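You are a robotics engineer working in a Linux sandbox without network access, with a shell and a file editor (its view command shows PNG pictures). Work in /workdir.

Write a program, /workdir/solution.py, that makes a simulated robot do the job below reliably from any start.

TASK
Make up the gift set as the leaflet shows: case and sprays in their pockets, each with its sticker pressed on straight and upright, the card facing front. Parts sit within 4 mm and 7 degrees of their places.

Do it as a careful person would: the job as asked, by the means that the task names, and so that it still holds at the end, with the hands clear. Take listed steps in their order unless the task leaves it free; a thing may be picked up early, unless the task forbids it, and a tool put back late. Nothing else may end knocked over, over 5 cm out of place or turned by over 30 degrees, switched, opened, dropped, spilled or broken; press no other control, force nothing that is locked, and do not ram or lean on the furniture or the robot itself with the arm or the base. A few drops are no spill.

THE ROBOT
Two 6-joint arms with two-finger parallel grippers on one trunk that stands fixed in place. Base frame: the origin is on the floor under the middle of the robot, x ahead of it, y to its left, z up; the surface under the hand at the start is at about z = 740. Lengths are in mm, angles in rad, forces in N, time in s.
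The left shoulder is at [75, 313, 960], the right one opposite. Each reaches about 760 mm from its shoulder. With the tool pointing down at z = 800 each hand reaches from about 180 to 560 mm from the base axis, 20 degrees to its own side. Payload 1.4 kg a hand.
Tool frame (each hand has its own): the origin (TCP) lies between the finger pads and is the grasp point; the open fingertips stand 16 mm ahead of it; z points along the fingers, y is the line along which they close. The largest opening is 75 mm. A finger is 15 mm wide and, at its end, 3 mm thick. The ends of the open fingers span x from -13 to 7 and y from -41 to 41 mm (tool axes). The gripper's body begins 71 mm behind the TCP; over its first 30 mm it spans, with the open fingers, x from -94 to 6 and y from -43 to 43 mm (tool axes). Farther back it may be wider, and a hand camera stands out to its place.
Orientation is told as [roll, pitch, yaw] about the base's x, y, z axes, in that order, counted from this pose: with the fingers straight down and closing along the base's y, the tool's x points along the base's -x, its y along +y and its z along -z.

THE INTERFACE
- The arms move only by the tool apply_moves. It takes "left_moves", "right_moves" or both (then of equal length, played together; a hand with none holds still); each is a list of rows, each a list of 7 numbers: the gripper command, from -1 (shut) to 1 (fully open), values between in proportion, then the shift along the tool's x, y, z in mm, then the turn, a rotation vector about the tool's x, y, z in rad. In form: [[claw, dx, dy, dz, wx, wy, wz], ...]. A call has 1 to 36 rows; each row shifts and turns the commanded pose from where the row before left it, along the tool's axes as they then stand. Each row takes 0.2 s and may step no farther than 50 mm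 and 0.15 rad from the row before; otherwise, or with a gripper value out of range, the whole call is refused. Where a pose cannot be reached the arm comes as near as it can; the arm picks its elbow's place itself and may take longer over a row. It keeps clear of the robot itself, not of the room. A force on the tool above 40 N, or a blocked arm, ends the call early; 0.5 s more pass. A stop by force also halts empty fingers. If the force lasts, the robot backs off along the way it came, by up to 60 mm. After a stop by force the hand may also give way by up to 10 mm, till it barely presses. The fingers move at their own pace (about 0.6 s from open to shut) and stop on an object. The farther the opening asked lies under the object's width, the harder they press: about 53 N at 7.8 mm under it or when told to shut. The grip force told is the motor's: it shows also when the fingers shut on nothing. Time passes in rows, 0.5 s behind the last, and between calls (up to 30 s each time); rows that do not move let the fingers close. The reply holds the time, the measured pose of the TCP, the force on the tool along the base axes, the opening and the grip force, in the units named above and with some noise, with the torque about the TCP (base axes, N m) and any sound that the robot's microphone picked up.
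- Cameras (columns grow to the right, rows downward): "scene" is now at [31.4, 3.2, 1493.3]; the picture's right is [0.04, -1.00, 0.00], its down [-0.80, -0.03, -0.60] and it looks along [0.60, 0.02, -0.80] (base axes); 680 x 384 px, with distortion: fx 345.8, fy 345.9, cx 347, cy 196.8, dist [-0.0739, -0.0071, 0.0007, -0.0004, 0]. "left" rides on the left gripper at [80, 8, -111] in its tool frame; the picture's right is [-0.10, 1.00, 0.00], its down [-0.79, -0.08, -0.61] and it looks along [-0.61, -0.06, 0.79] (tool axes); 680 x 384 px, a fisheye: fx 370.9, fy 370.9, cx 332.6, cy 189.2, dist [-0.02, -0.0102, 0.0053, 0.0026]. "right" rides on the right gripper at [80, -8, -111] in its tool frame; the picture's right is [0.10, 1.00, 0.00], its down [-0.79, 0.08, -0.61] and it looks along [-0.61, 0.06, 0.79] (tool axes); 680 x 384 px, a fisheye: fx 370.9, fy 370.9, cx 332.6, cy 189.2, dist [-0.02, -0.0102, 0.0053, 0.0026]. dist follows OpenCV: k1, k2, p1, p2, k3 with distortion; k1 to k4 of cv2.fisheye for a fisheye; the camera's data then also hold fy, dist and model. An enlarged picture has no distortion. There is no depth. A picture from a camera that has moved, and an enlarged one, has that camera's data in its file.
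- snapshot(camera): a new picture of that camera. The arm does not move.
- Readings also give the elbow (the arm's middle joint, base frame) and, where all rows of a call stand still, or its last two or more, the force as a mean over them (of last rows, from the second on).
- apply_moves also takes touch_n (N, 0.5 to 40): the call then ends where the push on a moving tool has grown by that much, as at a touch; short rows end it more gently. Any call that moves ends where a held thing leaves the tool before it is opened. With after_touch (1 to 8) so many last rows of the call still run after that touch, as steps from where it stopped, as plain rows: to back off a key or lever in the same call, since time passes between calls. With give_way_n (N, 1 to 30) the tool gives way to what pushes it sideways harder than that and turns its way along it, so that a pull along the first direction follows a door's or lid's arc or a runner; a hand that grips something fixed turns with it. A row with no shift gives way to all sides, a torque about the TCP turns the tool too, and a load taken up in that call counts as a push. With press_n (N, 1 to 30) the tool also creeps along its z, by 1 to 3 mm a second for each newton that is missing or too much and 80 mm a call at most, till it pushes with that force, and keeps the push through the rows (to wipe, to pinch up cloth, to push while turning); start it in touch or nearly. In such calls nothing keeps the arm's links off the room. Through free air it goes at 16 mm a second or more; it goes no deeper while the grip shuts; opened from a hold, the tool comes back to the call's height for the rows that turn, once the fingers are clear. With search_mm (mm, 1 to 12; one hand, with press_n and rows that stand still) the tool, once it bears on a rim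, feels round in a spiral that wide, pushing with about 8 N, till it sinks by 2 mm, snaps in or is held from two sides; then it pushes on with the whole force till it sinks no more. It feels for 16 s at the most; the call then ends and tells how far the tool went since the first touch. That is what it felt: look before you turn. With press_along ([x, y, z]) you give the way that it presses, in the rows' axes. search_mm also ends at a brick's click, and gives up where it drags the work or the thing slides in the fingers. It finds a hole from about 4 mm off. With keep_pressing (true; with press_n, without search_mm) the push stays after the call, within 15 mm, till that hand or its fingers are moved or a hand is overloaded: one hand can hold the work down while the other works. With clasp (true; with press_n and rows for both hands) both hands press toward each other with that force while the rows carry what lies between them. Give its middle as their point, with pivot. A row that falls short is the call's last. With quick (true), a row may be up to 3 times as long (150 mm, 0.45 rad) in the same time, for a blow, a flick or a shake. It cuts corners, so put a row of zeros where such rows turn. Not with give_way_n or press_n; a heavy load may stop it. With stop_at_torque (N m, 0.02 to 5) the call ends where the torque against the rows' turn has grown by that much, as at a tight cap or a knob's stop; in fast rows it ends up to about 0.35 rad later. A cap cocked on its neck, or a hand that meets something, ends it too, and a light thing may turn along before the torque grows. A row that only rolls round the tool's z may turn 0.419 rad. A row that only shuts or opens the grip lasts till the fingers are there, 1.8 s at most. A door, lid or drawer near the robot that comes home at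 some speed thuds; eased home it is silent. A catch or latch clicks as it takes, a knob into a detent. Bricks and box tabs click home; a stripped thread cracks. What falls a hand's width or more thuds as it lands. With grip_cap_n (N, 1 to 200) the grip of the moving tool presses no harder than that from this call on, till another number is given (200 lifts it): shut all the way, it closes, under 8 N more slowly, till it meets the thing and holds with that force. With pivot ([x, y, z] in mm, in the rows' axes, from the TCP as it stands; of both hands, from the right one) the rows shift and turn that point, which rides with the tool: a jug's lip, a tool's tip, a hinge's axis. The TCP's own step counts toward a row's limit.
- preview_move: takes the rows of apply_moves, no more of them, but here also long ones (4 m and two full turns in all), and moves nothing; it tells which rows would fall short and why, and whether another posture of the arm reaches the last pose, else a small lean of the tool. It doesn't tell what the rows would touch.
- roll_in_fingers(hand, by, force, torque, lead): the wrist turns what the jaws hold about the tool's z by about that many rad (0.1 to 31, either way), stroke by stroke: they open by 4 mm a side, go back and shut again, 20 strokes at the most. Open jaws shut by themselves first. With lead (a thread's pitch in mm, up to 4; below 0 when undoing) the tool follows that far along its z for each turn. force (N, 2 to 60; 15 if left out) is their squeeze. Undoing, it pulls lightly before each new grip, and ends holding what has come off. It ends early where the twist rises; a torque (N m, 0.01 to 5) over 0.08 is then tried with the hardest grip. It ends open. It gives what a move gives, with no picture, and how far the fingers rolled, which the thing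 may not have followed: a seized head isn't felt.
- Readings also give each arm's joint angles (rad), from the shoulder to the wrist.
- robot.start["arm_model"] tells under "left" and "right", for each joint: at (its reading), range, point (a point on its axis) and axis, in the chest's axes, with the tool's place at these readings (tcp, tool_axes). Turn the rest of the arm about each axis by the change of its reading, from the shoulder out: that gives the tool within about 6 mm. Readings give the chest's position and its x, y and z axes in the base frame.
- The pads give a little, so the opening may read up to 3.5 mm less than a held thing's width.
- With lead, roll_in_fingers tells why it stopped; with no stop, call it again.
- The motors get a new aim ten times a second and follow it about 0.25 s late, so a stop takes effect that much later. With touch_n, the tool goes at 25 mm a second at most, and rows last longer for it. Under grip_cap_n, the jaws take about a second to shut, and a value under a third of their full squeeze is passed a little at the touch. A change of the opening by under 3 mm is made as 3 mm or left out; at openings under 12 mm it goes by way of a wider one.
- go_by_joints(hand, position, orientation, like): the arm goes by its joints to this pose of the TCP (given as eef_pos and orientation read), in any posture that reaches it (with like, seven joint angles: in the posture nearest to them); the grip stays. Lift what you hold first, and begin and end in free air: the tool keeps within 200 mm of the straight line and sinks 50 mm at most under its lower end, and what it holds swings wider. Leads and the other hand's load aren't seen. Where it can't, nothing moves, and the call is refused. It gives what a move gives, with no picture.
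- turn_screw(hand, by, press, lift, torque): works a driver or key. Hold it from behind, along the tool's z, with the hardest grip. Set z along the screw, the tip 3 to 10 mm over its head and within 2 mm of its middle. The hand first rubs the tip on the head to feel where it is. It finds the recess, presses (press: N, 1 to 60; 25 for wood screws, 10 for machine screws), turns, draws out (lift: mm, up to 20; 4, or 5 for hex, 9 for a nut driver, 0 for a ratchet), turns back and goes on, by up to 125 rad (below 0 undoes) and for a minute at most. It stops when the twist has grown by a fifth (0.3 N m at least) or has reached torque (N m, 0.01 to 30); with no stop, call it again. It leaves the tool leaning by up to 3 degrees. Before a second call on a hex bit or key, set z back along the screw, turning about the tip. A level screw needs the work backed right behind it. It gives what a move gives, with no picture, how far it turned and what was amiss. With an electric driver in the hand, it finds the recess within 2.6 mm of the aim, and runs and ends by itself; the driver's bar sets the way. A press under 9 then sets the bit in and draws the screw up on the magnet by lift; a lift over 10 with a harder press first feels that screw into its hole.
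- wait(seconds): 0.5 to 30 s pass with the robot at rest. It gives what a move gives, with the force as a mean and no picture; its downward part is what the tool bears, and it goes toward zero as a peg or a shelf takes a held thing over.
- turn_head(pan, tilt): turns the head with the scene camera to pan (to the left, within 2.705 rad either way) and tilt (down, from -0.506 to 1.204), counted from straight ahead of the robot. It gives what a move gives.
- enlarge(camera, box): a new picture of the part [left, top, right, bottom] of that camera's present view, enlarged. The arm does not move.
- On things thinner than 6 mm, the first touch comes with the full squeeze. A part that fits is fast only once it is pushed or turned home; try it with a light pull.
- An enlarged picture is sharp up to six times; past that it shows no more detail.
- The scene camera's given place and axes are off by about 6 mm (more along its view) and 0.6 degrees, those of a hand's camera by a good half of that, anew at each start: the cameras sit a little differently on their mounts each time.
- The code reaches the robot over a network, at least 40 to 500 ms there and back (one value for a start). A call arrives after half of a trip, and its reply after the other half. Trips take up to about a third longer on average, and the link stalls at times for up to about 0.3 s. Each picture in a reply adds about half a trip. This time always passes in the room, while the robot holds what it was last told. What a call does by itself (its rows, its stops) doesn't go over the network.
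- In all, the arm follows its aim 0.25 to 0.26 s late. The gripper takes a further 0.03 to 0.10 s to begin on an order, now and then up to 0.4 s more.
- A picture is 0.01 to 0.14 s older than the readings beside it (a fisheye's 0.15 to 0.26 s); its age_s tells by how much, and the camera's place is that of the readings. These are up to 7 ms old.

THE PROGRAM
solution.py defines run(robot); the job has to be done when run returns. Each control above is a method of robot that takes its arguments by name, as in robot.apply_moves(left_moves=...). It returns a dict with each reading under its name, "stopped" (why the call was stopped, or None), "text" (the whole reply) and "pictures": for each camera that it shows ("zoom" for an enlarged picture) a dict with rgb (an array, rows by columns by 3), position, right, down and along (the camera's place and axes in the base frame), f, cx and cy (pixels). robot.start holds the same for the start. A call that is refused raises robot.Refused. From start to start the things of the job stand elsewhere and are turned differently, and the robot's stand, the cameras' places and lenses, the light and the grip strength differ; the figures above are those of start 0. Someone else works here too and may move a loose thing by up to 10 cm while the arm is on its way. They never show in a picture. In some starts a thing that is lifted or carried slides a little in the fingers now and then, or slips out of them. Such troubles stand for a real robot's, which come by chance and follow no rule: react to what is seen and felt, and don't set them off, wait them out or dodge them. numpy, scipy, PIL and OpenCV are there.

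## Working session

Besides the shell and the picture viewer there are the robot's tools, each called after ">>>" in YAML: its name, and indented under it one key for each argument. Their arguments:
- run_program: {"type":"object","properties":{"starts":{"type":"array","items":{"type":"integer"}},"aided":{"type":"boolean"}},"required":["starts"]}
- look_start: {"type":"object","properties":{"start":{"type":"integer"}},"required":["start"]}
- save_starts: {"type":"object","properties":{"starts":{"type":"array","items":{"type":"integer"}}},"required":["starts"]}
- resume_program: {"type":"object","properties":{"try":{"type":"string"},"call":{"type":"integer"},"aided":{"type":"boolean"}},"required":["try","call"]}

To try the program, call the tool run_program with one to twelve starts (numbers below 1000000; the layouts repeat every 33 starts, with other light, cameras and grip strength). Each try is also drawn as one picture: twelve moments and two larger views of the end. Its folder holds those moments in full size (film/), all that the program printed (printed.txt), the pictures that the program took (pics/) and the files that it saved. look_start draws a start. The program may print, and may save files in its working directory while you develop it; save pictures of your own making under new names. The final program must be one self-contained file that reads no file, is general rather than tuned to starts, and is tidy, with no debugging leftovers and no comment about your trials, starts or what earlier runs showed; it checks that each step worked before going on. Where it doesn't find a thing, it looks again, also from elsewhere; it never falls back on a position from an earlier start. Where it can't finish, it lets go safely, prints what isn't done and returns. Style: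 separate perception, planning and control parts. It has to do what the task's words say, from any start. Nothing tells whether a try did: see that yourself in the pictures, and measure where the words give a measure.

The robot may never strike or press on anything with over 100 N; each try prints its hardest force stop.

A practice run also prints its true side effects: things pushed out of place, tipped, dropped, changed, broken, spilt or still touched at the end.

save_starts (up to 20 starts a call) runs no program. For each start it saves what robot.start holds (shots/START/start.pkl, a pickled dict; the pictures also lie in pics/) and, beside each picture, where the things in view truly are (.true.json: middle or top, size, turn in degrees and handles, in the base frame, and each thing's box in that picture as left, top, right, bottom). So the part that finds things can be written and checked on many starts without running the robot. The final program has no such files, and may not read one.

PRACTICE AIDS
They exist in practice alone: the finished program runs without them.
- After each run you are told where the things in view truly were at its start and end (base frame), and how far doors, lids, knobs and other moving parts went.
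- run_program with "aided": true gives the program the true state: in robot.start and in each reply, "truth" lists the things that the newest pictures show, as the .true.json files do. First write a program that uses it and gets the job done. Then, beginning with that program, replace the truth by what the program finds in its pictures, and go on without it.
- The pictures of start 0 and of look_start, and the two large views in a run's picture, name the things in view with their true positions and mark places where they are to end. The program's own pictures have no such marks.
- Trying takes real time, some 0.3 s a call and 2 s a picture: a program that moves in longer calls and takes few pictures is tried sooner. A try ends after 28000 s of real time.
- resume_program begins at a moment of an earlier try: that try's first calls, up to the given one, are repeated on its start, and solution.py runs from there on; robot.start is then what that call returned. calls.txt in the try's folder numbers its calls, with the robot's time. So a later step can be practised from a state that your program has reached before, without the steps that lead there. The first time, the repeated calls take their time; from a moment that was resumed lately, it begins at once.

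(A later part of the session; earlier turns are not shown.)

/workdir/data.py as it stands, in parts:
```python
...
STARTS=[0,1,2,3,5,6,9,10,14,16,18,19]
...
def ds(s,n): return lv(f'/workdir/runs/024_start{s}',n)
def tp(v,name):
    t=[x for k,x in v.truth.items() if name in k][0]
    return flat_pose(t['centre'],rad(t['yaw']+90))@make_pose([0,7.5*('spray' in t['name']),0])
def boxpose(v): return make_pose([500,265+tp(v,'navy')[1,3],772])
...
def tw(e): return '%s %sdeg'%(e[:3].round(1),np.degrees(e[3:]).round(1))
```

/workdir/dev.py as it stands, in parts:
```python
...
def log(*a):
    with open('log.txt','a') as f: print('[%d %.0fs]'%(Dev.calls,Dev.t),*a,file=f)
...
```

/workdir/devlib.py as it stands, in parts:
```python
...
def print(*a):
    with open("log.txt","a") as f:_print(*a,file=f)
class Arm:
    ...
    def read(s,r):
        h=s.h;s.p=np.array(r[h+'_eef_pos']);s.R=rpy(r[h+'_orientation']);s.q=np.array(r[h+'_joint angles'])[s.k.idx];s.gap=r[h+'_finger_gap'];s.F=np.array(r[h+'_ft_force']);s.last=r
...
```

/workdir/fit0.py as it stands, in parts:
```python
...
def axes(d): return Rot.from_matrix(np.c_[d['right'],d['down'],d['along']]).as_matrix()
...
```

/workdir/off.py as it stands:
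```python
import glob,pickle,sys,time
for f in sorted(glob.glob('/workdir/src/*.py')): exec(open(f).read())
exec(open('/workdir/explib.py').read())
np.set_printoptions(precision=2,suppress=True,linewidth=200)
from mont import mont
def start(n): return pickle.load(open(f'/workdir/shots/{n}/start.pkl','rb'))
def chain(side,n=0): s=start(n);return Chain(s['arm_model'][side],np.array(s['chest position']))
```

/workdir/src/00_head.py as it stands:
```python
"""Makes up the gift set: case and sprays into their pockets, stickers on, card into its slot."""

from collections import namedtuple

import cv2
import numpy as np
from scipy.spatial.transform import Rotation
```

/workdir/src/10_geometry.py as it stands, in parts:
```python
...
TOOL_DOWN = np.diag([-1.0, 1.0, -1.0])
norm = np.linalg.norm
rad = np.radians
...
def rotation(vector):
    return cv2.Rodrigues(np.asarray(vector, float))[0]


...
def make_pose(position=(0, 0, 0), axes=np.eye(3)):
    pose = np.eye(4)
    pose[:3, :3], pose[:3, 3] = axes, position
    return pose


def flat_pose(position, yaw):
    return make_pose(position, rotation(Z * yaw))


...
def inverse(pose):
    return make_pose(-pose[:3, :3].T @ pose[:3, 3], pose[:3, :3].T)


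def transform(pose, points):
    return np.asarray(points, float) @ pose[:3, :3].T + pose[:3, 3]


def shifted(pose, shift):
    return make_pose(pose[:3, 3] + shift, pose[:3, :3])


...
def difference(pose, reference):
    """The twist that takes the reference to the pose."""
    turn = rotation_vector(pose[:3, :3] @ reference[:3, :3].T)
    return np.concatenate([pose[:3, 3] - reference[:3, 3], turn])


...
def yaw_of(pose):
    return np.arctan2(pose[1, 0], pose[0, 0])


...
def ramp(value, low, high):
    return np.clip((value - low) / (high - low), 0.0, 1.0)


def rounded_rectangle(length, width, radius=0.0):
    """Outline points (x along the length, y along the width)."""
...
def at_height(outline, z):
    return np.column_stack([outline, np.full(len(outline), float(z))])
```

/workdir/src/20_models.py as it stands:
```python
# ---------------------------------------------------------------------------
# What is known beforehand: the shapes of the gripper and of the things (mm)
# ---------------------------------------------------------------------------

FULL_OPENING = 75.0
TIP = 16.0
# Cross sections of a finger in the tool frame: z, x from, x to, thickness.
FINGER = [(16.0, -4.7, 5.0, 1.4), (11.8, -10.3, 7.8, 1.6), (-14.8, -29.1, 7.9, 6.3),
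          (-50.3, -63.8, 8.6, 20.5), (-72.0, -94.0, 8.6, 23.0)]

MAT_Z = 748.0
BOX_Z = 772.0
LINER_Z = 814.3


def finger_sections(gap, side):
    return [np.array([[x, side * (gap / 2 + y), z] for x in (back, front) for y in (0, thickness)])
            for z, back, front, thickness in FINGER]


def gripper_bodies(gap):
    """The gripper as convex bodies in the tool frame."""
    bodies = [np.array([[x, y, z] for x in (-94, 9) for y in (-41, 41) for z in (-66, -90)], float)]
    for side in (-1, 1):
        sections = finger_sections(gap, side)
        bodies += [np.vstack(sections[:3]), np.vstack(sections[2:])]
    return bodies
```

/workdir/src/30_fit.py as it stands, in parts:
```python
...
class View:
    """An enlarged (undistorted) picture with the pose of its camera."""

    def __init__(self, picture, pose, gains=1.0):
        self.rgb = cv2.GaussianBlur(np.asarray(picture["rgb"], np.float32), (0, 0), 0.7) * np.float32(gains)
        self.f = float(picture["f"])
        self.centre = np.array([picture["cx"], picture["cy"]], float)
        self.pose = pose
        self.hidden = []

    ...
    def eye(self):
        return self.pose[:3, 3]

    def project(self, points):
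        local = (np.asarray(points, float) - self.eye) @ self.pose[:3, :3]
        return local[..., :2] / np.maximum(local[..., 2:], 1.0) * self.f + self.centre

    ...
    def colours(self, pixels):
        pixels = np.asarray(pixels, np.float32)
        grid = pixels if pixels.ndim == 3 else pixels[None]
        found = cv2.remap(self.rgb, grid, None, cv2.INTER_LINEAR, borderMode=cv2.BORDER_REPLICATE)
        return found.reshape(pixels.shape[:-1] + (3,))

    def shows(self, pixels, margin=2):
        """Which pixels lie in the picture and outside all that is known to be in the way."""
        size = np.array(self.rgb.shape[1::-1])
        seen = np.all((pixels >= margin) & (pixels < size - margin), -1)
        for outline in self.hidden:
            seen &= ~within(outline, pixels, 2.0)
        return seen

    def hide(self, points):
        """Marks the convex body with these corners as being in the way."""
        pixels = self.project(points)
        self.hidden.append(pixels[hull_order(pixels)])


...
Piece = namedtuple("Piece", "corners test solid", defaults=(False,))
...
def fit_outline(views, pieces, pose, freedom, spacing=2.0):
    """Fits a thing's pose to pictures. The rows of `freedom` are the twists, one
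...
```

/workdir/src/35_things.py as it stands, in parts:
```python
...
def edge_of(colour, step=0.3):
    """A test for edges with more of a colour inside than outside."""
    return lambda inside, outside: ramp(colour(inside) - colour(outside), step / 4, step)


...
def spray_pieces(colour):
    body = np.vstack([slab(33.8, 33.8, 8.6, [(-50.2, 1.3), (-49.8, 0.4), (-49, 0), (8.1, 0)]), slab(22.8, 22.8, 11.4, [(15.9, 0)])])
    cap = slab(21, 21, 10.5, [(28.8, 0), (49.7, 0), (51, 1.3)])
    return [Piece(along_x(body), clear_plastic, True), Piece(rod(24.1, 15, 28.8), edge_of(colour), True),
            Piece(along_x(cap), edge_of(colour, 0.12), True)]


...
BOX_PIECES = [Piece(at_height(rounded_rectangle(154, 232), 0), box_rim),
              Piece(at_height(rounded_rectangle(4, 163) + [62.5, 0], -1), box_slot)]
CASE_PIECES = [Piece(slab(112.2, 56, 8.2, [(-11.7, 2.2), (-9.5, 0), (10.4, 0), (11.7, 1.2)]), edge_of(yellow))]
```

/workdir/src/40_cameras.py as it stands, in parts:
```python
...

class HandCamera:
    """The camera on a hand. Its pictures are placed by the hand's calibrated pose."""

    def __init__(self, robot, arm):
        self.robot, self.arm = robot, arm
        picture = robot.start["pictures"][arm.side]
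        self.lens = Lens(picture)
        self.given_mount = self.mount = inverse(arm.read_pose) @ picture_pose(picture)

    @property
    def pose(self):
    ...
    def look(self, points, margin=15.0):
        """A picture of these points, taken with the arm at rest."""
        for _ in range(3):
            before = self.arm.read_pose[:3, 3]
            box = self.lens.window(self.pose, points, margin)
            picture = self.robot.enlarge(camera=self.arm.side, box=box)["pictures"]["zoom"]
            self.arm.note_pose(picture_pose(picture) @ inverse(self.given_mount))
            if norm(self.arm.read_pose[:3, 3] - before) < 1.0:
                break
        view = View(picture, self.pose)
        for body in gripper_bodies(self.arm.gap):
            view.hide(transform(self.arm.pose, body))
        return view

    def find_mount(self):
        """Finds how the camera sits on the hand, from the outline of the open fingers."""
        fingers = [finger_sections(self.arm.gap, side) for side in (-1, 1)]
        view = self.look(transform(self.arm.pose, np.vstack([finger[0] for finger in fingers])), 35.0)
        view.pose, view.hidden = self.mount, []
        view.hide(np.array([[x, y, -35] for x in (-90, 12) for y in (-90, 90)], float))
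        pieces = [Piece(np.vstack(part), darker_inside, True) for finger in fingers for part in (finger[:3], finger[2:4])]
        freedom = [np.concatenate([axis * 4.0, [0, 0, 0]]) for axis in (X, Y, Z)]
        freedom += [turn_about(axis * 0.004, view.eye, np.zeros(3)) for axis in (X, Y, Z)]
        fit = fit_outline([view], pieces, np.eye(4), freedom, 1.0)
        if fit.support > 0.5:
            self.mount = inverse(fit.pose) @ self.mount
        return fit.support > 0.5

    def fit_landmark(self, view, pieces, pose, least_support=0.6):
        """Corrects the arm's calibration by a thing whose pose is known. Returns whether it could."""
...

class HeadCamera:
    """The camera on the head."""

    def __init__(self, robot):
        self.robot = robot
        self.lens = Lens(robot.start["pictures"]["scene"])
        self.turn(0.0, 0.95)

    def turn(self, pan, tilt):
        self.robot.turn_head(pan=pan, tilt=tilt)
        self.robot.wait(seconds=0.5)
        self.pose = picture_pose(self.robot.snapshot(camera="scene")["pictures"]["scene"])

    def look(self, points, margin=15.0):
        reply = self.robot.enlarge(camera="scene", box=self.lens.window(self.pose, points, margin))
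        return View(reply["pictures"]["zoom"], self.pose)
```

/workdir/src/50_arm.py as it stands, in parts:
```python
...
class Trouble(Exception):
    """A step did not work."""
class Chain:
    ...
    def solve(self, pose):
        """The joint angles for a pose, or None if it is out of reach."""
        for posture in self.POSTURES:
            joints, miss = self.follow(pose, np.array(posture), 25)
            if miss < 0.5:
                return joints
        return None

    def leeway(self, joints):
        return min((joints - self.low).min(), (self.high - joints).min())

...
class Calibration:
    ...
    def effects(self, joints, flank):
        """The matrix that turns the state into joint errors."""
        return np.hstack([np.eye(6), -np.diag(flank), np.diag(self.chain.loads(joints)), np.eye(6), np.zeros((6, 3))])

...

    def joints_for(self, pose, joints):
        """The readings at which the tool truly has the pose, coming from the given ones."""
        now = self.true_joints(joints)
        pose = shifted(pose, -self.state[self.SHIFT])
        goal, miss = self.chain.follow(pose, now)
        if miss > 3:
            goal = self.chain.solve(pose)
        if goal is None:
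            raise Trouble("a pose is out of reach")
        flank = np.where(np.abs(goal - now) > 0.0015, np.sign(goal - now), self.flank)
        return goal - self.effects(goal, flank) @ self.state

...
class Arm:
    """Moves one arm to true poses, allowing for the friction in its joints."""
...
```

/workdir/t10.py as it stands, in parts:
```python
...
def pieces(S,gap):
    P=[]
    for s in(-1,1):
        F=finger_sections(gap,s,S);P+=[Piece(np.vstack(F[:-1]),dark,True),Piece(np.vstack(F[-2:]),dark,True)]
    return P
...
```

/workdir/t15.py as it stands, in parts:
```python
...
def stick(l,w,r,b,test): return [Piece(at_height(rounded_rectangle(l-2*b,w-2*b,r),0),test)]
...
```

```bash
cd /workdir && python3 - <<'E'
s=open('src/20_models.py').read()
s=s.replace('''MAT_Z = 748.0
BOX_Z = 772.0
LINER_Z = 814.3
''','''TABLE_Z = 740.0
MAT_Z = 748.0
BOX_Z = 772.0
LINER_Z = 814.3

# The frame of the box: origin in the middle of its top, x to the back, y to the left.
BOX_SIZE = (158.0, 236.0)
POCKET_X = -12.0
SLOT_X = 63.0
SLOT_DEPTH = 18.0
MAT_MIDDLE, MAT_SIZE = (45.0, 0.0), (290.0, 780.0)

# The frame of the card: origin in the middle of its lower edge, x through it, z up.
CARD_WIDTH, CARD_HEIGHT = 160.0, 122.0
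BAR_FLOOR_Z, BAR_TOP_Z = 750.0, 766.0
''')
s+='''

def cuboid(low, high):
    return np.array([[x, y, z] for x in (low[0], high[0]) for y in (low[1], high[1]) for z in (low[2], high[2])], float)


def hand_bodies(gap):
    """The gripper with the wrist behind it and the camera on its stick."""
    return gripper_bodies(gap) + [cuboid((-65, -38, -215), (30, 38, -90)), cuboid((30, -18, -135), (102, 18, -98))]
'''
s=s.replace("bodies = [np.array([[x, y, z] for x in (-94, 9) for y in (-41, 41) for z in (-66, -90)], float)]","bodies = [cuboid((-94, -41, -90), (9, 41, -66))]")
open('src/20_models.py','w').write(s)

s=open('src/35_things.py').read()
s+='''CARD_PIECES = [Piece(cuboid((-0.5, -CARD_WIDTH / 2, 0), (0.5, CARD_WIDTH / 2, CARD_HEIGHT)), edge_of(yellow))]


def sticker_pieces(length, width, test):
    """The printed field inside a sticker's white border."""
    return [Piece(at_height(rounded_rectangle(length - 2.4, width - 2.4, 3), 0), test)]


Part = namedtuple("Part", "name colour pieces size balance pocket depth extras")
Part.__doc__ = """A part with its size, the x of its centre of weight, the y and depth of its pocket
and the corners of what sticks out of it. Its frame has the origin in its middle and x along it."""

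Sticker = namedtuple("Sticker", "name colour pieces size part middle")
Sticker.__doc__ = """A sticker, the part it goes on and the x of its middle there."""

KEY_RING = [((14, -33, -3), (38, -10, 3))]
CASE = Part("yellow case", yellow, CASE_PIECES, (112.0, 56.0, 22.0), 0.0, 0.0, 9.0, [])
BLUE_SPRAY = Part("blue spray", blue, spray_pieces(blue), (102.0, 34.0, 34.0), -15.0, -82.0, 12.0, KEY_RING)
PINK_SPRAY = Part("pink spray", pink, spray_pieces(pink), (102.0, 34.0, 34.0), -15.0, 82.0, 12.0, KEY_RING)
PARTS = [CASE, BLUE_SPRAY, PINK_SPRAY]
STICKERS = [Sticker("green sticker", green, sticker_pieces(46, 24, edge_of(green)), (46.0, 24.0), PINK_SPRAY, -21.0),
            Sticker("navy sticker", navy, sticker_pieces(72, 42, darker_than_white), (72.0, 42.0), CASE, 0.0),
            Sticker("orange sticker", orange, sticker_pieces(46, 24, edge_of(orange)), (46.0, 24.0), BLUE_SPRAY, -21.0)]


def part_blocks(part):
    """The room that a part takes, as pairs of opposite corners."""
    half = np.array(part.size) / 2
    return [(-half, half), *part.extras]
'''
open('src/35_things.py','w').write(s)

s=open('src/40_cameras.py').read()
s=s.replace('''class HandCamera:
    """The camera on a hand. Its pictures are placed by the hand's calibrated pose."""
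''','''class Camera:
    """What all cameras share: a colour balance, taken from the white top of the box."""

    WHITE_SPOTS = np.array([[x, y, 0] for x in range(-64, 56, 4) for y in (-107, -47, 47, 107)], float)
    gains = None

    def balance(self, view, box):
        pixels = view.project(transform(box, self.WHITE_SPOTS))
        if self.gains is None and view.shows(pixels).sum() > 20:
            white = np.median(view.colours(pixels[view.shows(pixels)]), 0)
            self.gains = white.mean() / white


class HandCamera(Camera):
    """The camera on a hand. Its pictures are placed by the hand's calibrated pose."""
''').replace('view = View(picture, self.pose)','view = View(picture, self.pose, self.gains)').replace('class HeadCamera:','class HeadCamera(Camera):').replace('View(reply["pictures"]["zoom"], self.pose)','View(reply["pictures"]["zoom"], self.pose, self.gains)')
s=s.replace("view.hide(np.array([[x, y, -35] for x in (-90, 12) for y in (-90, 90)], float))","view.hide(cuboid((-90, -90, -35), (12, 90, -35)))")
open('src/40_cameras.py','w').write(s)
s=open('src/30_fit.py').read()
s=s.replace('gains=1.0):','gains=None):').replace(''' * np.float32(gains)
''','''
        if gains is not None:
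            self.rgb *= np.float32(gains)
''')
open('src/30_fit.py','w').write(s)
E
cat > src/45_scene.py <<'E'
# ---------------------------------------------------------------------------
# Perception: finding the things
# ---------------------------------------------------------------------------

WORK_LOW, WORK_HIGH = np.array([240.0, -560.0]), np.array([710.0, 620.0])
WORK_AREA = cuboid((330, -480, MAT_Z), (690, 520, MAT_Z))
MAP_STEP = 2.0


def freedom_of(shift, turn, axes=np.eye(3)):
    """Standard deviations along three axes (mm) and about them (degrees), as twists."""
    return np.diag([*shift, *rad(turn)]) @ np.kron(np.eye(2), axes.T)


def best_match(view, feature, z, inner, outer, yaws):
    """Seen from above at height z: where a feature stands out most in a rectangle against
    a frame around it. Returns that pose and by how much it stands out."""
    grid = np.stack(np.meshgrid(*map(np.arange, WORK_LOW, WORK_HIGH, [MAP_STEP] * 2), [z], indexing="ij"), -1)[:, :, 0]
    pixels = view.project(grid)
    seen = view.shows(pixels)
    values = feature(view.colours(pixels))
    values = np.where(seen, values, np.median(values[seen]) if seen.any() else 0).astype(np.float32)
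    span = np.arange(-int(norm(outer) / 2 / MAP_STEP), int(norm(outer) / 2 / MAP_STEP) + 1) * MAP_STEP
    offsets = np.stack(np.meshgrid(span, span, indexing="ij"), -1)
    best = (np.eye(4), -np.inf)
    for yaw in rad(yaws):
        local = 2 * np.abs(offsets @ rotation(Z * yaw)[:2, :2])
        inside = np.all(local <= inner, -1)
        frame = np.all(local <= outer, -1) & np.any(local > (np.array(inner) + outer) / 2, -1)
        scores = cv2.filter2D(values, -1, (inside / inside.sum() - frame / frame.sum()).astype(np.float32))
        place = np.unravel_index(np.argmax(scores), scores.shape)
        if scores[place] > best[1]:
            best = (flat_pose(grid[place], yaw), float(scores[place]))
    return best


def trusted(fit, least_support=0.55):
    return fit.support >= least_support and fit.seen >= 0.25


class Scene:
    """Where the things are, as last seen."""

    def __init__(self, head):
        self.head = head
        self.box = None
        self.card = None
        self.places = {}

    def pocket(self, part):
        """The pose of a part that sits in its pocket."""
        return self.box @ make_pose([POCKET_X, part.pocket, part.size[2] / 2 - part.depth])

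    def is_seated(self, part):
        if part.name not in self.places:
            return False
        twist = difference(self.places[part.name], self.pocket(part))
        return bool(np.all(np.abs(twist) < [3.0, 2.5, 3.0, rad(7), rad(3), rad(3)]))

    def covers(self, middle, size, point, margin=0.0):
        """Whether a rectangle, given in the box's frame, lies under a point."""
        return bool(np.all(np.abs(transform(inverse(self.box), point)[:2] - middle) < np.array(size) / 2 + margin))

    def ground(self, point):
        """The height of what lies under a point."""
        if self.covers((0, 0), BOX_SIZE, point):
            return BOX_Z
        return MAT_Z if self.covers(MAT_MIDDLE, MAT_SIZE, point) else TABLE_Z

    def box_outline(self):
        return transform(self.box, BOX_PIECES[0].corners)

    def outline(self, part, pose=None):
        return transform(self.places[part.name] if pose is None else pose, cuboid(*part_blocks(part)[0]))

    def find_box(self):
        """Finds the box with the head's camera, and sets that camera right by it."""
        wide = self.head.look(WORK_AREA, 0)
        guess, contrast = best_match(wide, lambda colours: np.log(colours[..., 2] + 10), BOX_Z,
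                                     (150, 228), (210, 290), np.arange(-40, 41, 5))
        view = self.head.look(transform(guess, BOX_PIECES[0].corners), 25)
        fit = fit_outline([view], BOX_PIECES, guess, freedom_of((8, 8, 8), (0.7, 0.7, 3)))
        if contrast < 0.25 or not trusted(fit, 0.7):
            return False
        self.box = flat_pose([*fit.pose[:2, 3], BOX_Z], yaw_of(fit.pose))
        view.pose = self.head.pose = self.box @ inverse(fit.pose) @ self.head.pose
        self.head.balance(view, self.box)
        return True

    def sight_box(self, camera, view):
        """Sets a hand's calibration right by the box in one of its pictures."""
        hidden = list(view.hidden)
        for part in PARTS:
            if part.name in self.places:
                view.hide(self.outline(part))
        found = camera.fit_landmark(view, BOX_PIECES, self.box)
        if found:
            camera.balance(view, self.box)
        view.hidden = hidden
        return found

    def fit_part(self, part, views, pose, shift=5.0, turn=5.0):
        """Fits a lying part. On the box it may lie at any height and askew."""
        if self.covers((0, 0), BOX_SIZE, pose[:3, 3], 25):
            freedom = freedom_of((shift, shift, 5), (5, 5, turn))
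        else:
            freedom = freedom_of((shift, shift, 2), (1, 1.5, turn))
        return fit_outline(views, part.pieces, pose, freedom)

    def guess_part(self, part, view):
        """Poses to try for a part, from its colour in a picture."""
        lift, z = part.size[2] / 2, MAT_Z
        for _ in range(2):
            if part is CASE:
                pose, contrast = best_match(view, yellow, z + lift, (108, 52), (140, 84), np.arange(-90, 90, 10))
            else:
                pose, contrast = best_match(view, part.colour, z + lift, (16, 16), (56, 56), [0])
            z = self.ground(pose[:3, 3])
        if contrast < 0.3:
            return []
        if part is CASE:
            return [pose]
        return [flat_pose(pose[:3, 3], yaw) @ make_pose([-23, 0, 0]) for yaw in rad(np.arange(0, 360, 24))]

    def search_part(self, part, camera, area=WORK_AREA):
        """Searches an area for a part. Returns whether it was found."""
        self.places.pop(part.name, None)
        wide = camera.look(area, 0)
        guesses = self.guess_part(part, wide)
        if not guesses:
            return False
        view = camera.look(np.vstack([self.outline(part, guess) for guess in guesses]), 15)
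        fit = max((self.fit_part(part, [view], guess, 5.0, 10.0) for guess in guesses), key=lambda fit: fit.support)
        return self.accept(part, self.fit_part(part, [view], self.levelled(part, fit.pose), 3.0, 3.0))

    def levelled(self, part, pose):
        """The pose of a part that lies flat at this place, unless it is on the box."""
        if self.covers((0, 0), BOX_SIZE, pose[:3, 3], 25):
            return pose
        middle = transform(pose, [part.balance, 0, 0])
        return flat_pose([*pose[:2, 3], self.ground(middle) + part.size[2] / 2], yaw_of(pose))

    def accept(self, part, fit):
        if trusted(fit):
            self.places[part.name] = fit.pose
        return trusted(fit)

    def search_sticker(self, sticker, camera, area=WORK_AREA):
        """Searches an area for a sticker on the peel block. Returns whether it was found."""
        inner = np.array(sticker.size) - 4
        guess, contrast = best_match(camera.look(area, 0), sticker.colour, LINER_Z, inner, inner + 24, [-15, 0, 15])
        if contrast < 0.2:
            return False
        view = camera.look(transform(guess, sticker.pieces[0].corners), 25)
        return self.accept(sticker, fit_outline([view], sticker.pieces, guess, freedom_of((4, 4, 0.3), (0.2, 0.2, 8)), 1.0))

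    def fit_standing_card(self, view, pose, freedom):
        view.hide(transform(flat_pose(pose[:3, 3], yaw_of(pose)), cuboid((-14, -95, -4), (14, 95, 20))))
        return fit_outline([view], CARD_PIECES, pose, freedom)

    def search_card(self, camera, area=WORK_AREA):
        """Searches an area for the card in its stand. Returns whether it was found."""
        wide = camera.look(area + [0, 0, 50], 0)
        for part in PARTS:
            if part.name in self.places:
                wide.hide(self.outline(part))
        guess, contrast = best_match(wide, yellow, BAR_FLOOR_Z + CARD_HEIGHT - 6, (8, 150), (36, 190), np.arange(-20, 21, 4))
        if contrast < 0.2:
            return False
        guess[2, 3] = BAR_FLOOR_Z
        view = camera.look(transform(guess, CARD_PIECES[0].corners), 20)
        fit = self.fit_standing_card(view, guess, freedom_of((6, 6, 0.3), (0.2, 3, 2)))
        if trusted(fit):
            self.card = fit.pose
        return trusted(fit)
E
cat > t16.py <<'E'
from data import *
class FakeHead(Camera):
    def __init__(s,n): s.n=n;s.pose=ds(n,3).pose
    def look(s,pts,m):
        best=None
        for k in(4,5,6,7,3):
            v=ds(s.n,k);v.pose=s.pose
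            if s.gains is not None: v.rgb*=np.float32(s.gains)
            u=v.project(pts)
            if k==3 or (m>0 and v.shows(u,-60).all() and v.shows(u.mean(0),30)): return v
for s in STARTS:
    t=time.time();H=FakeHead(s);S=Scene(H);ok=S.find_box();v=ds(s,7);rel=S.box@inverse(boxpose(v));print(s,ok,tw(difference(S.box,boxpose(v))))
    for p,n in zip(PARTS,('case','blue','pink')):
        ok=S.search_part(p,H);e=difference(S.places[p.name],rel@tp(v,n)) if ok else None
        if not ok or norm(e[:3])>1.5 or norm(e[3:])>.025: print('  ',n,ok and tw(e))
    for p in STICKERS:
        ok=S.search_sticker(p,H);e=difference(S.places[p.name],rel@tp(v,p.name)) if ok else None
        if not ok or norm(e[:3])>1.5 or norm(e[3:])>.025: print('  ',p.name,ok and tw(e))
    ok=S.search_card(H);print('   card',ok and tw(difference(inverse(rel)@S.card,make_pose([630,285+boxpose(v)[1,3],750]))),'%.1fs'%(time.time()-t))
E
python3 t16.py
```

```text
0 True [15.8 -7.7  0. ] [ 0.   0.  -0.5]deg
   case [-0.4 -0.1  0.6] [   0.1   -0.2 -179.8]deg
   card [-1.3 -0.3 -0.2] [-0.2 -2.3 -0.3]deg 6.6s
1 True [-0.2  3.8  0. ] [ 0.   0.  -0.2]deg
   pink [ 0.6  1.5 -1.1] [-0.2 -0.8 -0.7]deg
   card [-1.1  0.  -0.2] [-0.1 -2.5 -0.2]deg 5.5s
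2 True [-2.9  1.4  0. ] [ 0.   0.  -0.1]deg
   pink [ 3.3  2.6 -3.2] [ 0.1 -1.4 -0.2]deg
   card [-1.6 -0.5 -0.1] [-0.2 -2.2 -0.2]deg 4.8s
3 True [ 2.4 -0.   0. ] [0.  0.  0.1]deg
   pink [-0.6  0.1  1.5] [-0.9  0.1  0.1]deg
   card [-1.8 -0.6 -0.2] [-0.3 -2.2 -0.3]deg 5.9s
5 True [11.   6.6  0. ] [0.  0.  0.3]deg
   pink [ 1.1  2.4 -1.1] [-0.   0.  -0.1]deg
   card [-1.1  0.  -0. ] [ 0.  -2.4 -0.1]deg 5.7s
6 True [-9.9 -2.7  0. ] [ 0.   0.  -0.2]deg
   pink [-0.8  0.   2.1] [-1.   0.6  0.3]deg
   card [-0.9 -0.1 -0.1] [-0.1 -2.6 -0.1]deg 6.5s
9 True [8.7 2.4 0. ] [0.  0.  0.3]deg
   card [-2.  -0.6 -0.3] [-0.4 -2.  -0.4]deg 6.5s
10 True [16.3 -7.9  0. ] [ 0.   0.  -0.2]deg
   pink [-1.4 -0.4  2.3] [-0.6  0.2  0.7]deg
   card [-1.5 -0.6 -0.1] [-0.3 -2.2 -0.3]deg 5.8s
14 True [-6.6  2.2  0. ] [ 0.  0. -0.]deg
   blue [-1.2  0.1  1.2] [0.1 0.1 0.2]deg
   pink [ 1.   1.7 -0.1] [-0.5 -0.9 -1. ]deg
   card [-1.5 -0.4 -0. ] [-0.1 -2.4 -0.2]deg 5.8s
16 True [ 7.7 -8.9  0. ] [ 0.   0.  -0.5]deg
   pink [-1.4 -0.3  3.2] [-1.1  0.8  0.4]deg
   card [-1.1 -0.1 -0.1] [-0.1 -2.4 -0.1]deg 5.9s
18 True [-0.6 -4.8  0. ] [0.  0.  0.1]deg
   pink [ 1.9  1.4 -1.2] [-0.3 -0.8  0.1]deg
   card [-1.5 -0.3 -0.1] [-0.2 -2.4 -0.2]deg 5.6s
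19 True [-0.1  4.1  0. ] [0.  0.  0.2]deg
   blue [-1.5 -0.   1.5] [0.2 0.3 0.2]deg
   pink [ 1.9  2.1 -1.6] [0.3 0.4 1. ]deg
   card [-1.6 -0.6 -0.1] [-0.1 -2.3 -0.2]deg 5.4s
```

```bash
cd /workdir && python3 - <<'E'
s=open('src/50_arm.py').read()
s=s.replace('''    def joints_for(self, pose, joints):''','''    def reach(self, pose):
        """The readings at which the tool has about this pose, or None if it is out of reach."""
        goal = self.chain.solve(shifted(pose, -self.state[self.SHIFT]))
        return None if goal is None else goal - self.effects(goal, np.zeros(6)) @ self.state

    def joints_for(self, pose, joints):''')
s=s.replace('''        if miss > 3:
            goal = self.chain.solve(pose)
        if goal is None:
''','''        if miss > 3:
            goal = self.chain.solve(pose)
        if goal is None:
''')
open('src/50_arm.py','w').write(s)
E
cat > src/60_plan.py <<'E'
# ---------------------------------------------------------------------------
# Planning: keeping clear of things
# ---------------------------------------------------------------------------

def hand_pose(position, yaw=0.0, pitch=0.0):
    """The tool pointing down, then pitched forward and turned (degrees)."""
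    return make_pose(position, rotation(Z * rad(yaw)) @ rotation(-Y * rad(pitch)) @ TOOL_DOWN)


def rest_pose(arm):
    return hand_pose([250, 430 * arm.sign, 900])


def fill(bodies):
    """Points all over some convex bodies."""
    points = []
    for corners in bodies:
        for first, second in combinations(corners, 2):
            points.append(np.linspace(first, second, 2 + int(norm(second - first) / 7)))
    points = np.vstack(bodies + points)
    return points[np.unique((points / [6, 3, 6]).round(), axis=0, return_index=True)[1]]


@lru_cache(maxsize=None)
def hand_points(gap):
    return fill(hand_bodies(gap))


def part_points(part):
    return fill([cuboid(*corners) for corners in part_blocks(part)])


class Obstacles:
    """The things of a scene as blocks, but for one that is being handled."""

    def __init__(self, scene, but=None, other_arm=None):
        self.blocks = []
        self.add(np.eye(4), (0, -900, 0), (1000, 900, TABLE_Z))
        self.add(np.eye(4), (WORK_HIGH[0], -900, 0), (1000, 900, 1100))
        middle, half = np.array(MAT_MIDDLE), np.array(MAT_SIZE) / 2
        self.add(scene.box, (*(middle - half), -50), (*(middle + half), MAT_Z - BOX_Z))
        half = np.array(BOX_SIZE) / 2
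        self.add(scene.box, (*-half, -50), (*half, 0))
        for corner in half * [[1, 1], [1, -1], [-1, 1], [-1, -1]]:
            self.add(scene.box, (*(corner - 20), -50), (*(corner + 20), -7))
        for part in PARTS:
            if part is not but and part.name in scene.places:
                for low, high in part_blocks(part):
                    self.add(scene.places[part.name], low, high)
        for sticker in STICKERS:
            if sticker is not but and sticker.name in scene.places:
                near = -sticker.size[0] / 2
                self.add(scene.places[sticker.name], (near, -40, -70), (near + 90, 40, 0))
        if scene.card is not None and but != "card":
            self.add(scene.card, (-6, -CARD_WIDTH / 2, 0), (6, CARD_WIDTH / 2, CARD_HEIGHT))
            self.add(scene.card, (-14, -92, 0), (14, 92, BAR_TOP_Z - BAR_FLOOR_Z))
        if other_arm is not None:
            for body in hand_bodies(other_arm.gap):
                self.add(other_arm.pose, body.min(0), body.max(0))

    def add(self, pose, low, high):
        self.blocks.append((inverse(pose @ make_pose(np.add(low, high) / 2)), np.subtract(high, low) / 2))

    def clearance(self, points, poses):
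        """The least distance from the blocks that some points have at any of the poses."""
        least = np.inf
        for pose in poses:
            for frame, half in self.blocks:
                beyond = np.abs(transform(frame @ pose, points)) - half
                least = min(least, (norm(np.maximum(beyond, 0), axis=1) + np.minimum(beyond.max(1), 0)).min())
        return least


def strain(arm, poses):
    """A cost for being stretched or near a joint's stop at the worst of some poses."""
    worst = 0.0
    for pose in poses:
        joints = arm.calibration.reach(pose)
        if joints is None or arm.chain.leeway(joints) < 0.05:
            return np.inf
        worst = max(worst, 3 * ramp(joints[2], 1.0, 0.4) ** 2 + 2 * ramp(arm.chain.leeway(joints), 0.2, 0.05))
    return worst


def plan_route(arm, goal, obstacles, load=np.empty((0, 3))):
    """Poses through which the arm can swing to a goal, with its hand and load clear of things."""
    points = np.vstack([hand_points(5 * round(arm.gap / 5)), load])
    begin = arm.pose
    room = min(14.0, obstacles.clearance(points, [begin, goal]) - 2)
    routes = [[]]
    for rise in (20, 45, 80, 130):
        for back in (0, -rise):
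            above = [shifted(pose, [back, 0, rise]) for pose in (begin, goal)]
            routes += [above[:1], above[1:], above]
    routes += [[*route, rest_pose(arm)] for route in ([], [shifted(begin, [0, 0, 45])])]
    for route in routes:
        stops = [arm.joints] + [arm.calibration.reach(pose) for pose in route + [goal]]
        if all(joints is not None for joints in stops):
            way = (np.linspace(first, second, 2 + int(np.abs(second - first).max() / 0.05))
                   for first, second in zip(stops, stops[1:]))
            if all(obstacles.clearance(points, [arm.calibration.pose(joints)]) >= room for leg in way for joints in leg):
                return route + [goal]
    raise Trouble(f"the {arm.side} hand has no clear way")


# ---------------------------------------------------------------------------
# Planning: how to grip a part, and where to take it
# ---------------------------------------------------------------------------

Transfer = namedtuple("Transfer", "grasp opening goal")
Transfer.__doc__ = """The tool's pose in the part's frame, the fingers' opening, and the pose to put the part in."""

HOVER = make_pose([20, 0, -85])
CLOSE_BY = make_pose([10, 0, -45])


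def grasps(part):
    """Ways to grip a part by its sides with the fingertips above its pocket, each with a cost."""
    for flip in (0, np.pi):
        for pitch in (-20, -10, 0, 10, 15, 20, 25, 30, 35, 40, 45):
            axes = rotation(-Y * rad(pitch)) @ rotation(Z * flip) @ TOOL_DOWN
            lowest = (np.vstack(finger_sections(0, 1)) @ axes.T)[:, 2].min()
            height = part.depth + 3.5 - part.size[2] / 2 - lowest
            yield make_pose([part.balance - 10 * axes[0, 2], 0, height], axes), abs(pitch - 10) / 25


def grasp_cost(arm, obstacles, tool, opening):
    """What it costs to come to a tool pose with the fingers open, or to leave it."""
    way = [tool, tool @ CLOSE_BY, tool @ HOVER]
    room = obstacles.clearance(hand_points(opening), way)
    if room < 0.5:
        return np.inf
    return strain(arm, [tool, way[2], shifted(tool, [0, 0, 45])]) + 2 * ramp(room, 6, 0.5)


def resting_places(scene, part, obstacles):
    """Free places to put a part down on, nearest first, and least turned from its pocket first."""
    here = scene.places[part.name][:3, 3]
    spots = [here] + [transform(scene.box, [x, y, 0]) for x in (-10, -35, -180) for y in range(200, 341, 35)]
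    spots.sort(key=lambda spot: norm(spot[:2] - here[:2]) + 100 * (scene.ground(spot) != MAT_Z))
    points = part_points(part)
    for yaw in (0, 30, -30, 60, -60, 75, -75, 90, -90):
        for spot in spots:
            pose = flat_pose([*spot[:2], scene.ground(spot) + part.size[2] / 2], yaw_of(scene.box) + rad(yaw))
            grounds = {scene.ground(corner) for corner in transform(pose, cuboid(*part_blocks(part)[0]) * 0.8)}
            if len(grounds) == 1 and BOX_Z not in grounds and obstacles.clearance(points[points[:, 2] > 0], [pose]) > 6:
                yield pose


def plan_transfer(arm, scene, part):
    """The best way to take a part to its pocket, or else to a place from which it can be gripped for that."""
    obstacles = Obstacles(scene, part)
    narrow = part.size[1] + 12
    openings = {min(part.size[1] + 22, FULL_OPENING): 0.0, narrow: 0.7}
    pocket = scene.pocket(part)

    def pick_cost(pose, grasp):
        return min((grasp_cost(arm, obstacles, pose @ grasp, opening) + cost, opening) for opening, cost in openings.items())

    picks, fitting = [], []
    for grasp, cost in grasps(part):
        picking, opening = pick_cost(scene.places[part.name], grasp)
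        placing = grasp_cost(arm, obstacles, pocket @ grasp, narrow)
        if np.isfinite(placing):
            fitting.append(grasp)
        if np.isfinite(picking):
            picks.append((cost + picking + placing, cost + picking, Transfer(grasp, opening, pocket)))
    if any(np.isfinite(pick[0]) for pick in picks):
        return min(picks, key=lambda pick: pick[0])[2]
    picks = [pick[2] for pick in sorted(picks, key=lambda pick: pick[1])[:6]]
    for place in resting_places(scene, part, obstacles) if picks else []:
        if any(pick_cost(place, grasp)[0] < 2 for grasp in fitting[:3]):
            for pick in picks:
                if grasp_cost(arm, obstacles, place @ pick.grasp, narrow) < 2:
                    return pick._replace(goal=place)
    raise Trouble(f"the {part.name} lies where it cannot be gripped")
E
sed -i 's/^from collections import namedtuple/from collections import namedtuple\nfrom functools import lru_cache\nfrom itertools import combinations/' src/00_head.py
cat > t17.py <<'E'
from data import *
class R0:
    def __init__(s,n): s.start=start(n)
for s in STARTS:
    v=ds(s,7);S=Scene(None);S.box=boxpose(v);A=Arm(R0(s),'left');S.card=make_pose([628,285+S.box[1,3],750])
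    for p,n in zip(PARTS,('case','blue','pink')): S.places[p.name]=tp(v,n)
    for p in STICKERS: S.places[p.name]=tp(v,p.name)
    out=[]
    for p in PARTS:
      for k in range(3):
        t=time.time()
        try: T=plan_transfer(A,S,p)
        except Trouble as e: out.append(str(e));break
        z=T.grasp[:3,2];out.append('%s p%.0f f%d o%d %.1fs'%(p.name[:4],np.degrees(np.arctan2(z[0],-z[2])),T.grasp[1,1]<0,T.opening,time.time()-t))
        S.places[p.name]=T.goal
        if S.is_seated(p): break
        out[-1]+=' via %s %.0f'%(T.goal[:3,3].round(),np.degrees(yaw_of(T.goal)))
    print(s,S.box[1,3],' | '.join(out))
print(len(hand_points(75)))
E
python3 t17.py
```

```text
0 5.0 yell p0 f1 o75 6.5s via [320. 205. 751.] 60 | yell p20 f0 o75 2.5s | blue p0 f1 o56 10.6s via [474. 253. 765.] 60 | blue p30 f0 o56 2.5s | pink p10 f0 o56 2.4s
1 -45.0 yell p30 f0 o75 3.0s | blue p45 f0 o56 3.8s | pink p10 f0 o56 2.2s
2 55.0 yell p10 f0 o75 2.8s | blue p20 f0 o56 2.7s | pink p10 f0 o56 2.3s
3 5.0 yell p20 f0 o75 2.8s | blue p30 f0 o56 3.0s | pink p10 f0 o56 2.9s
5 -45.0 yell p25 f0 o75 2.9s | blue p45 f0 o56 3.3s | pink p-10 f0 o56 3.4s via [465. 295. 765.] 0 | pink p10 f0 o56 2.7s
6 -45.0 yell p25 f0 o75 2.7s | blue p45 f0 o56 2.7s | pink p10 f0 o56 2.5s
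9 5.0 yell p20 f0 o75 2.6s | blue p30 f0 o56 2.7s | pink p10 f0 o56 2.7s
10 55.0 yell p10 f0 o75 2.7s | blue p20 f0 o56 3.0s | pink p0 f1 o56 14.6s via [465. 290. 765.] 60 | pink p10 f0 o56 1.9s
14 55.0 yell p10 f0 o75 2.5s | blue p20 f0 o56 3.4s | pink p10 f0 o56 2.4s
16 -45.0 yell p30 f0 o75 3.5s | blue p45 f0 o56 3.1s | pink p10 f0 o56 3.1s
18 5.0 yell p20 f0 o75 3.3s | blue p30 f0 o56 3.5s | pink p10 f0 o56 2.8s
19 55.0 yell p10 f0 o75 3.5s | blue p20 f0 o56 3.1s | pink p0 f0 o56 2.4s
1973
```

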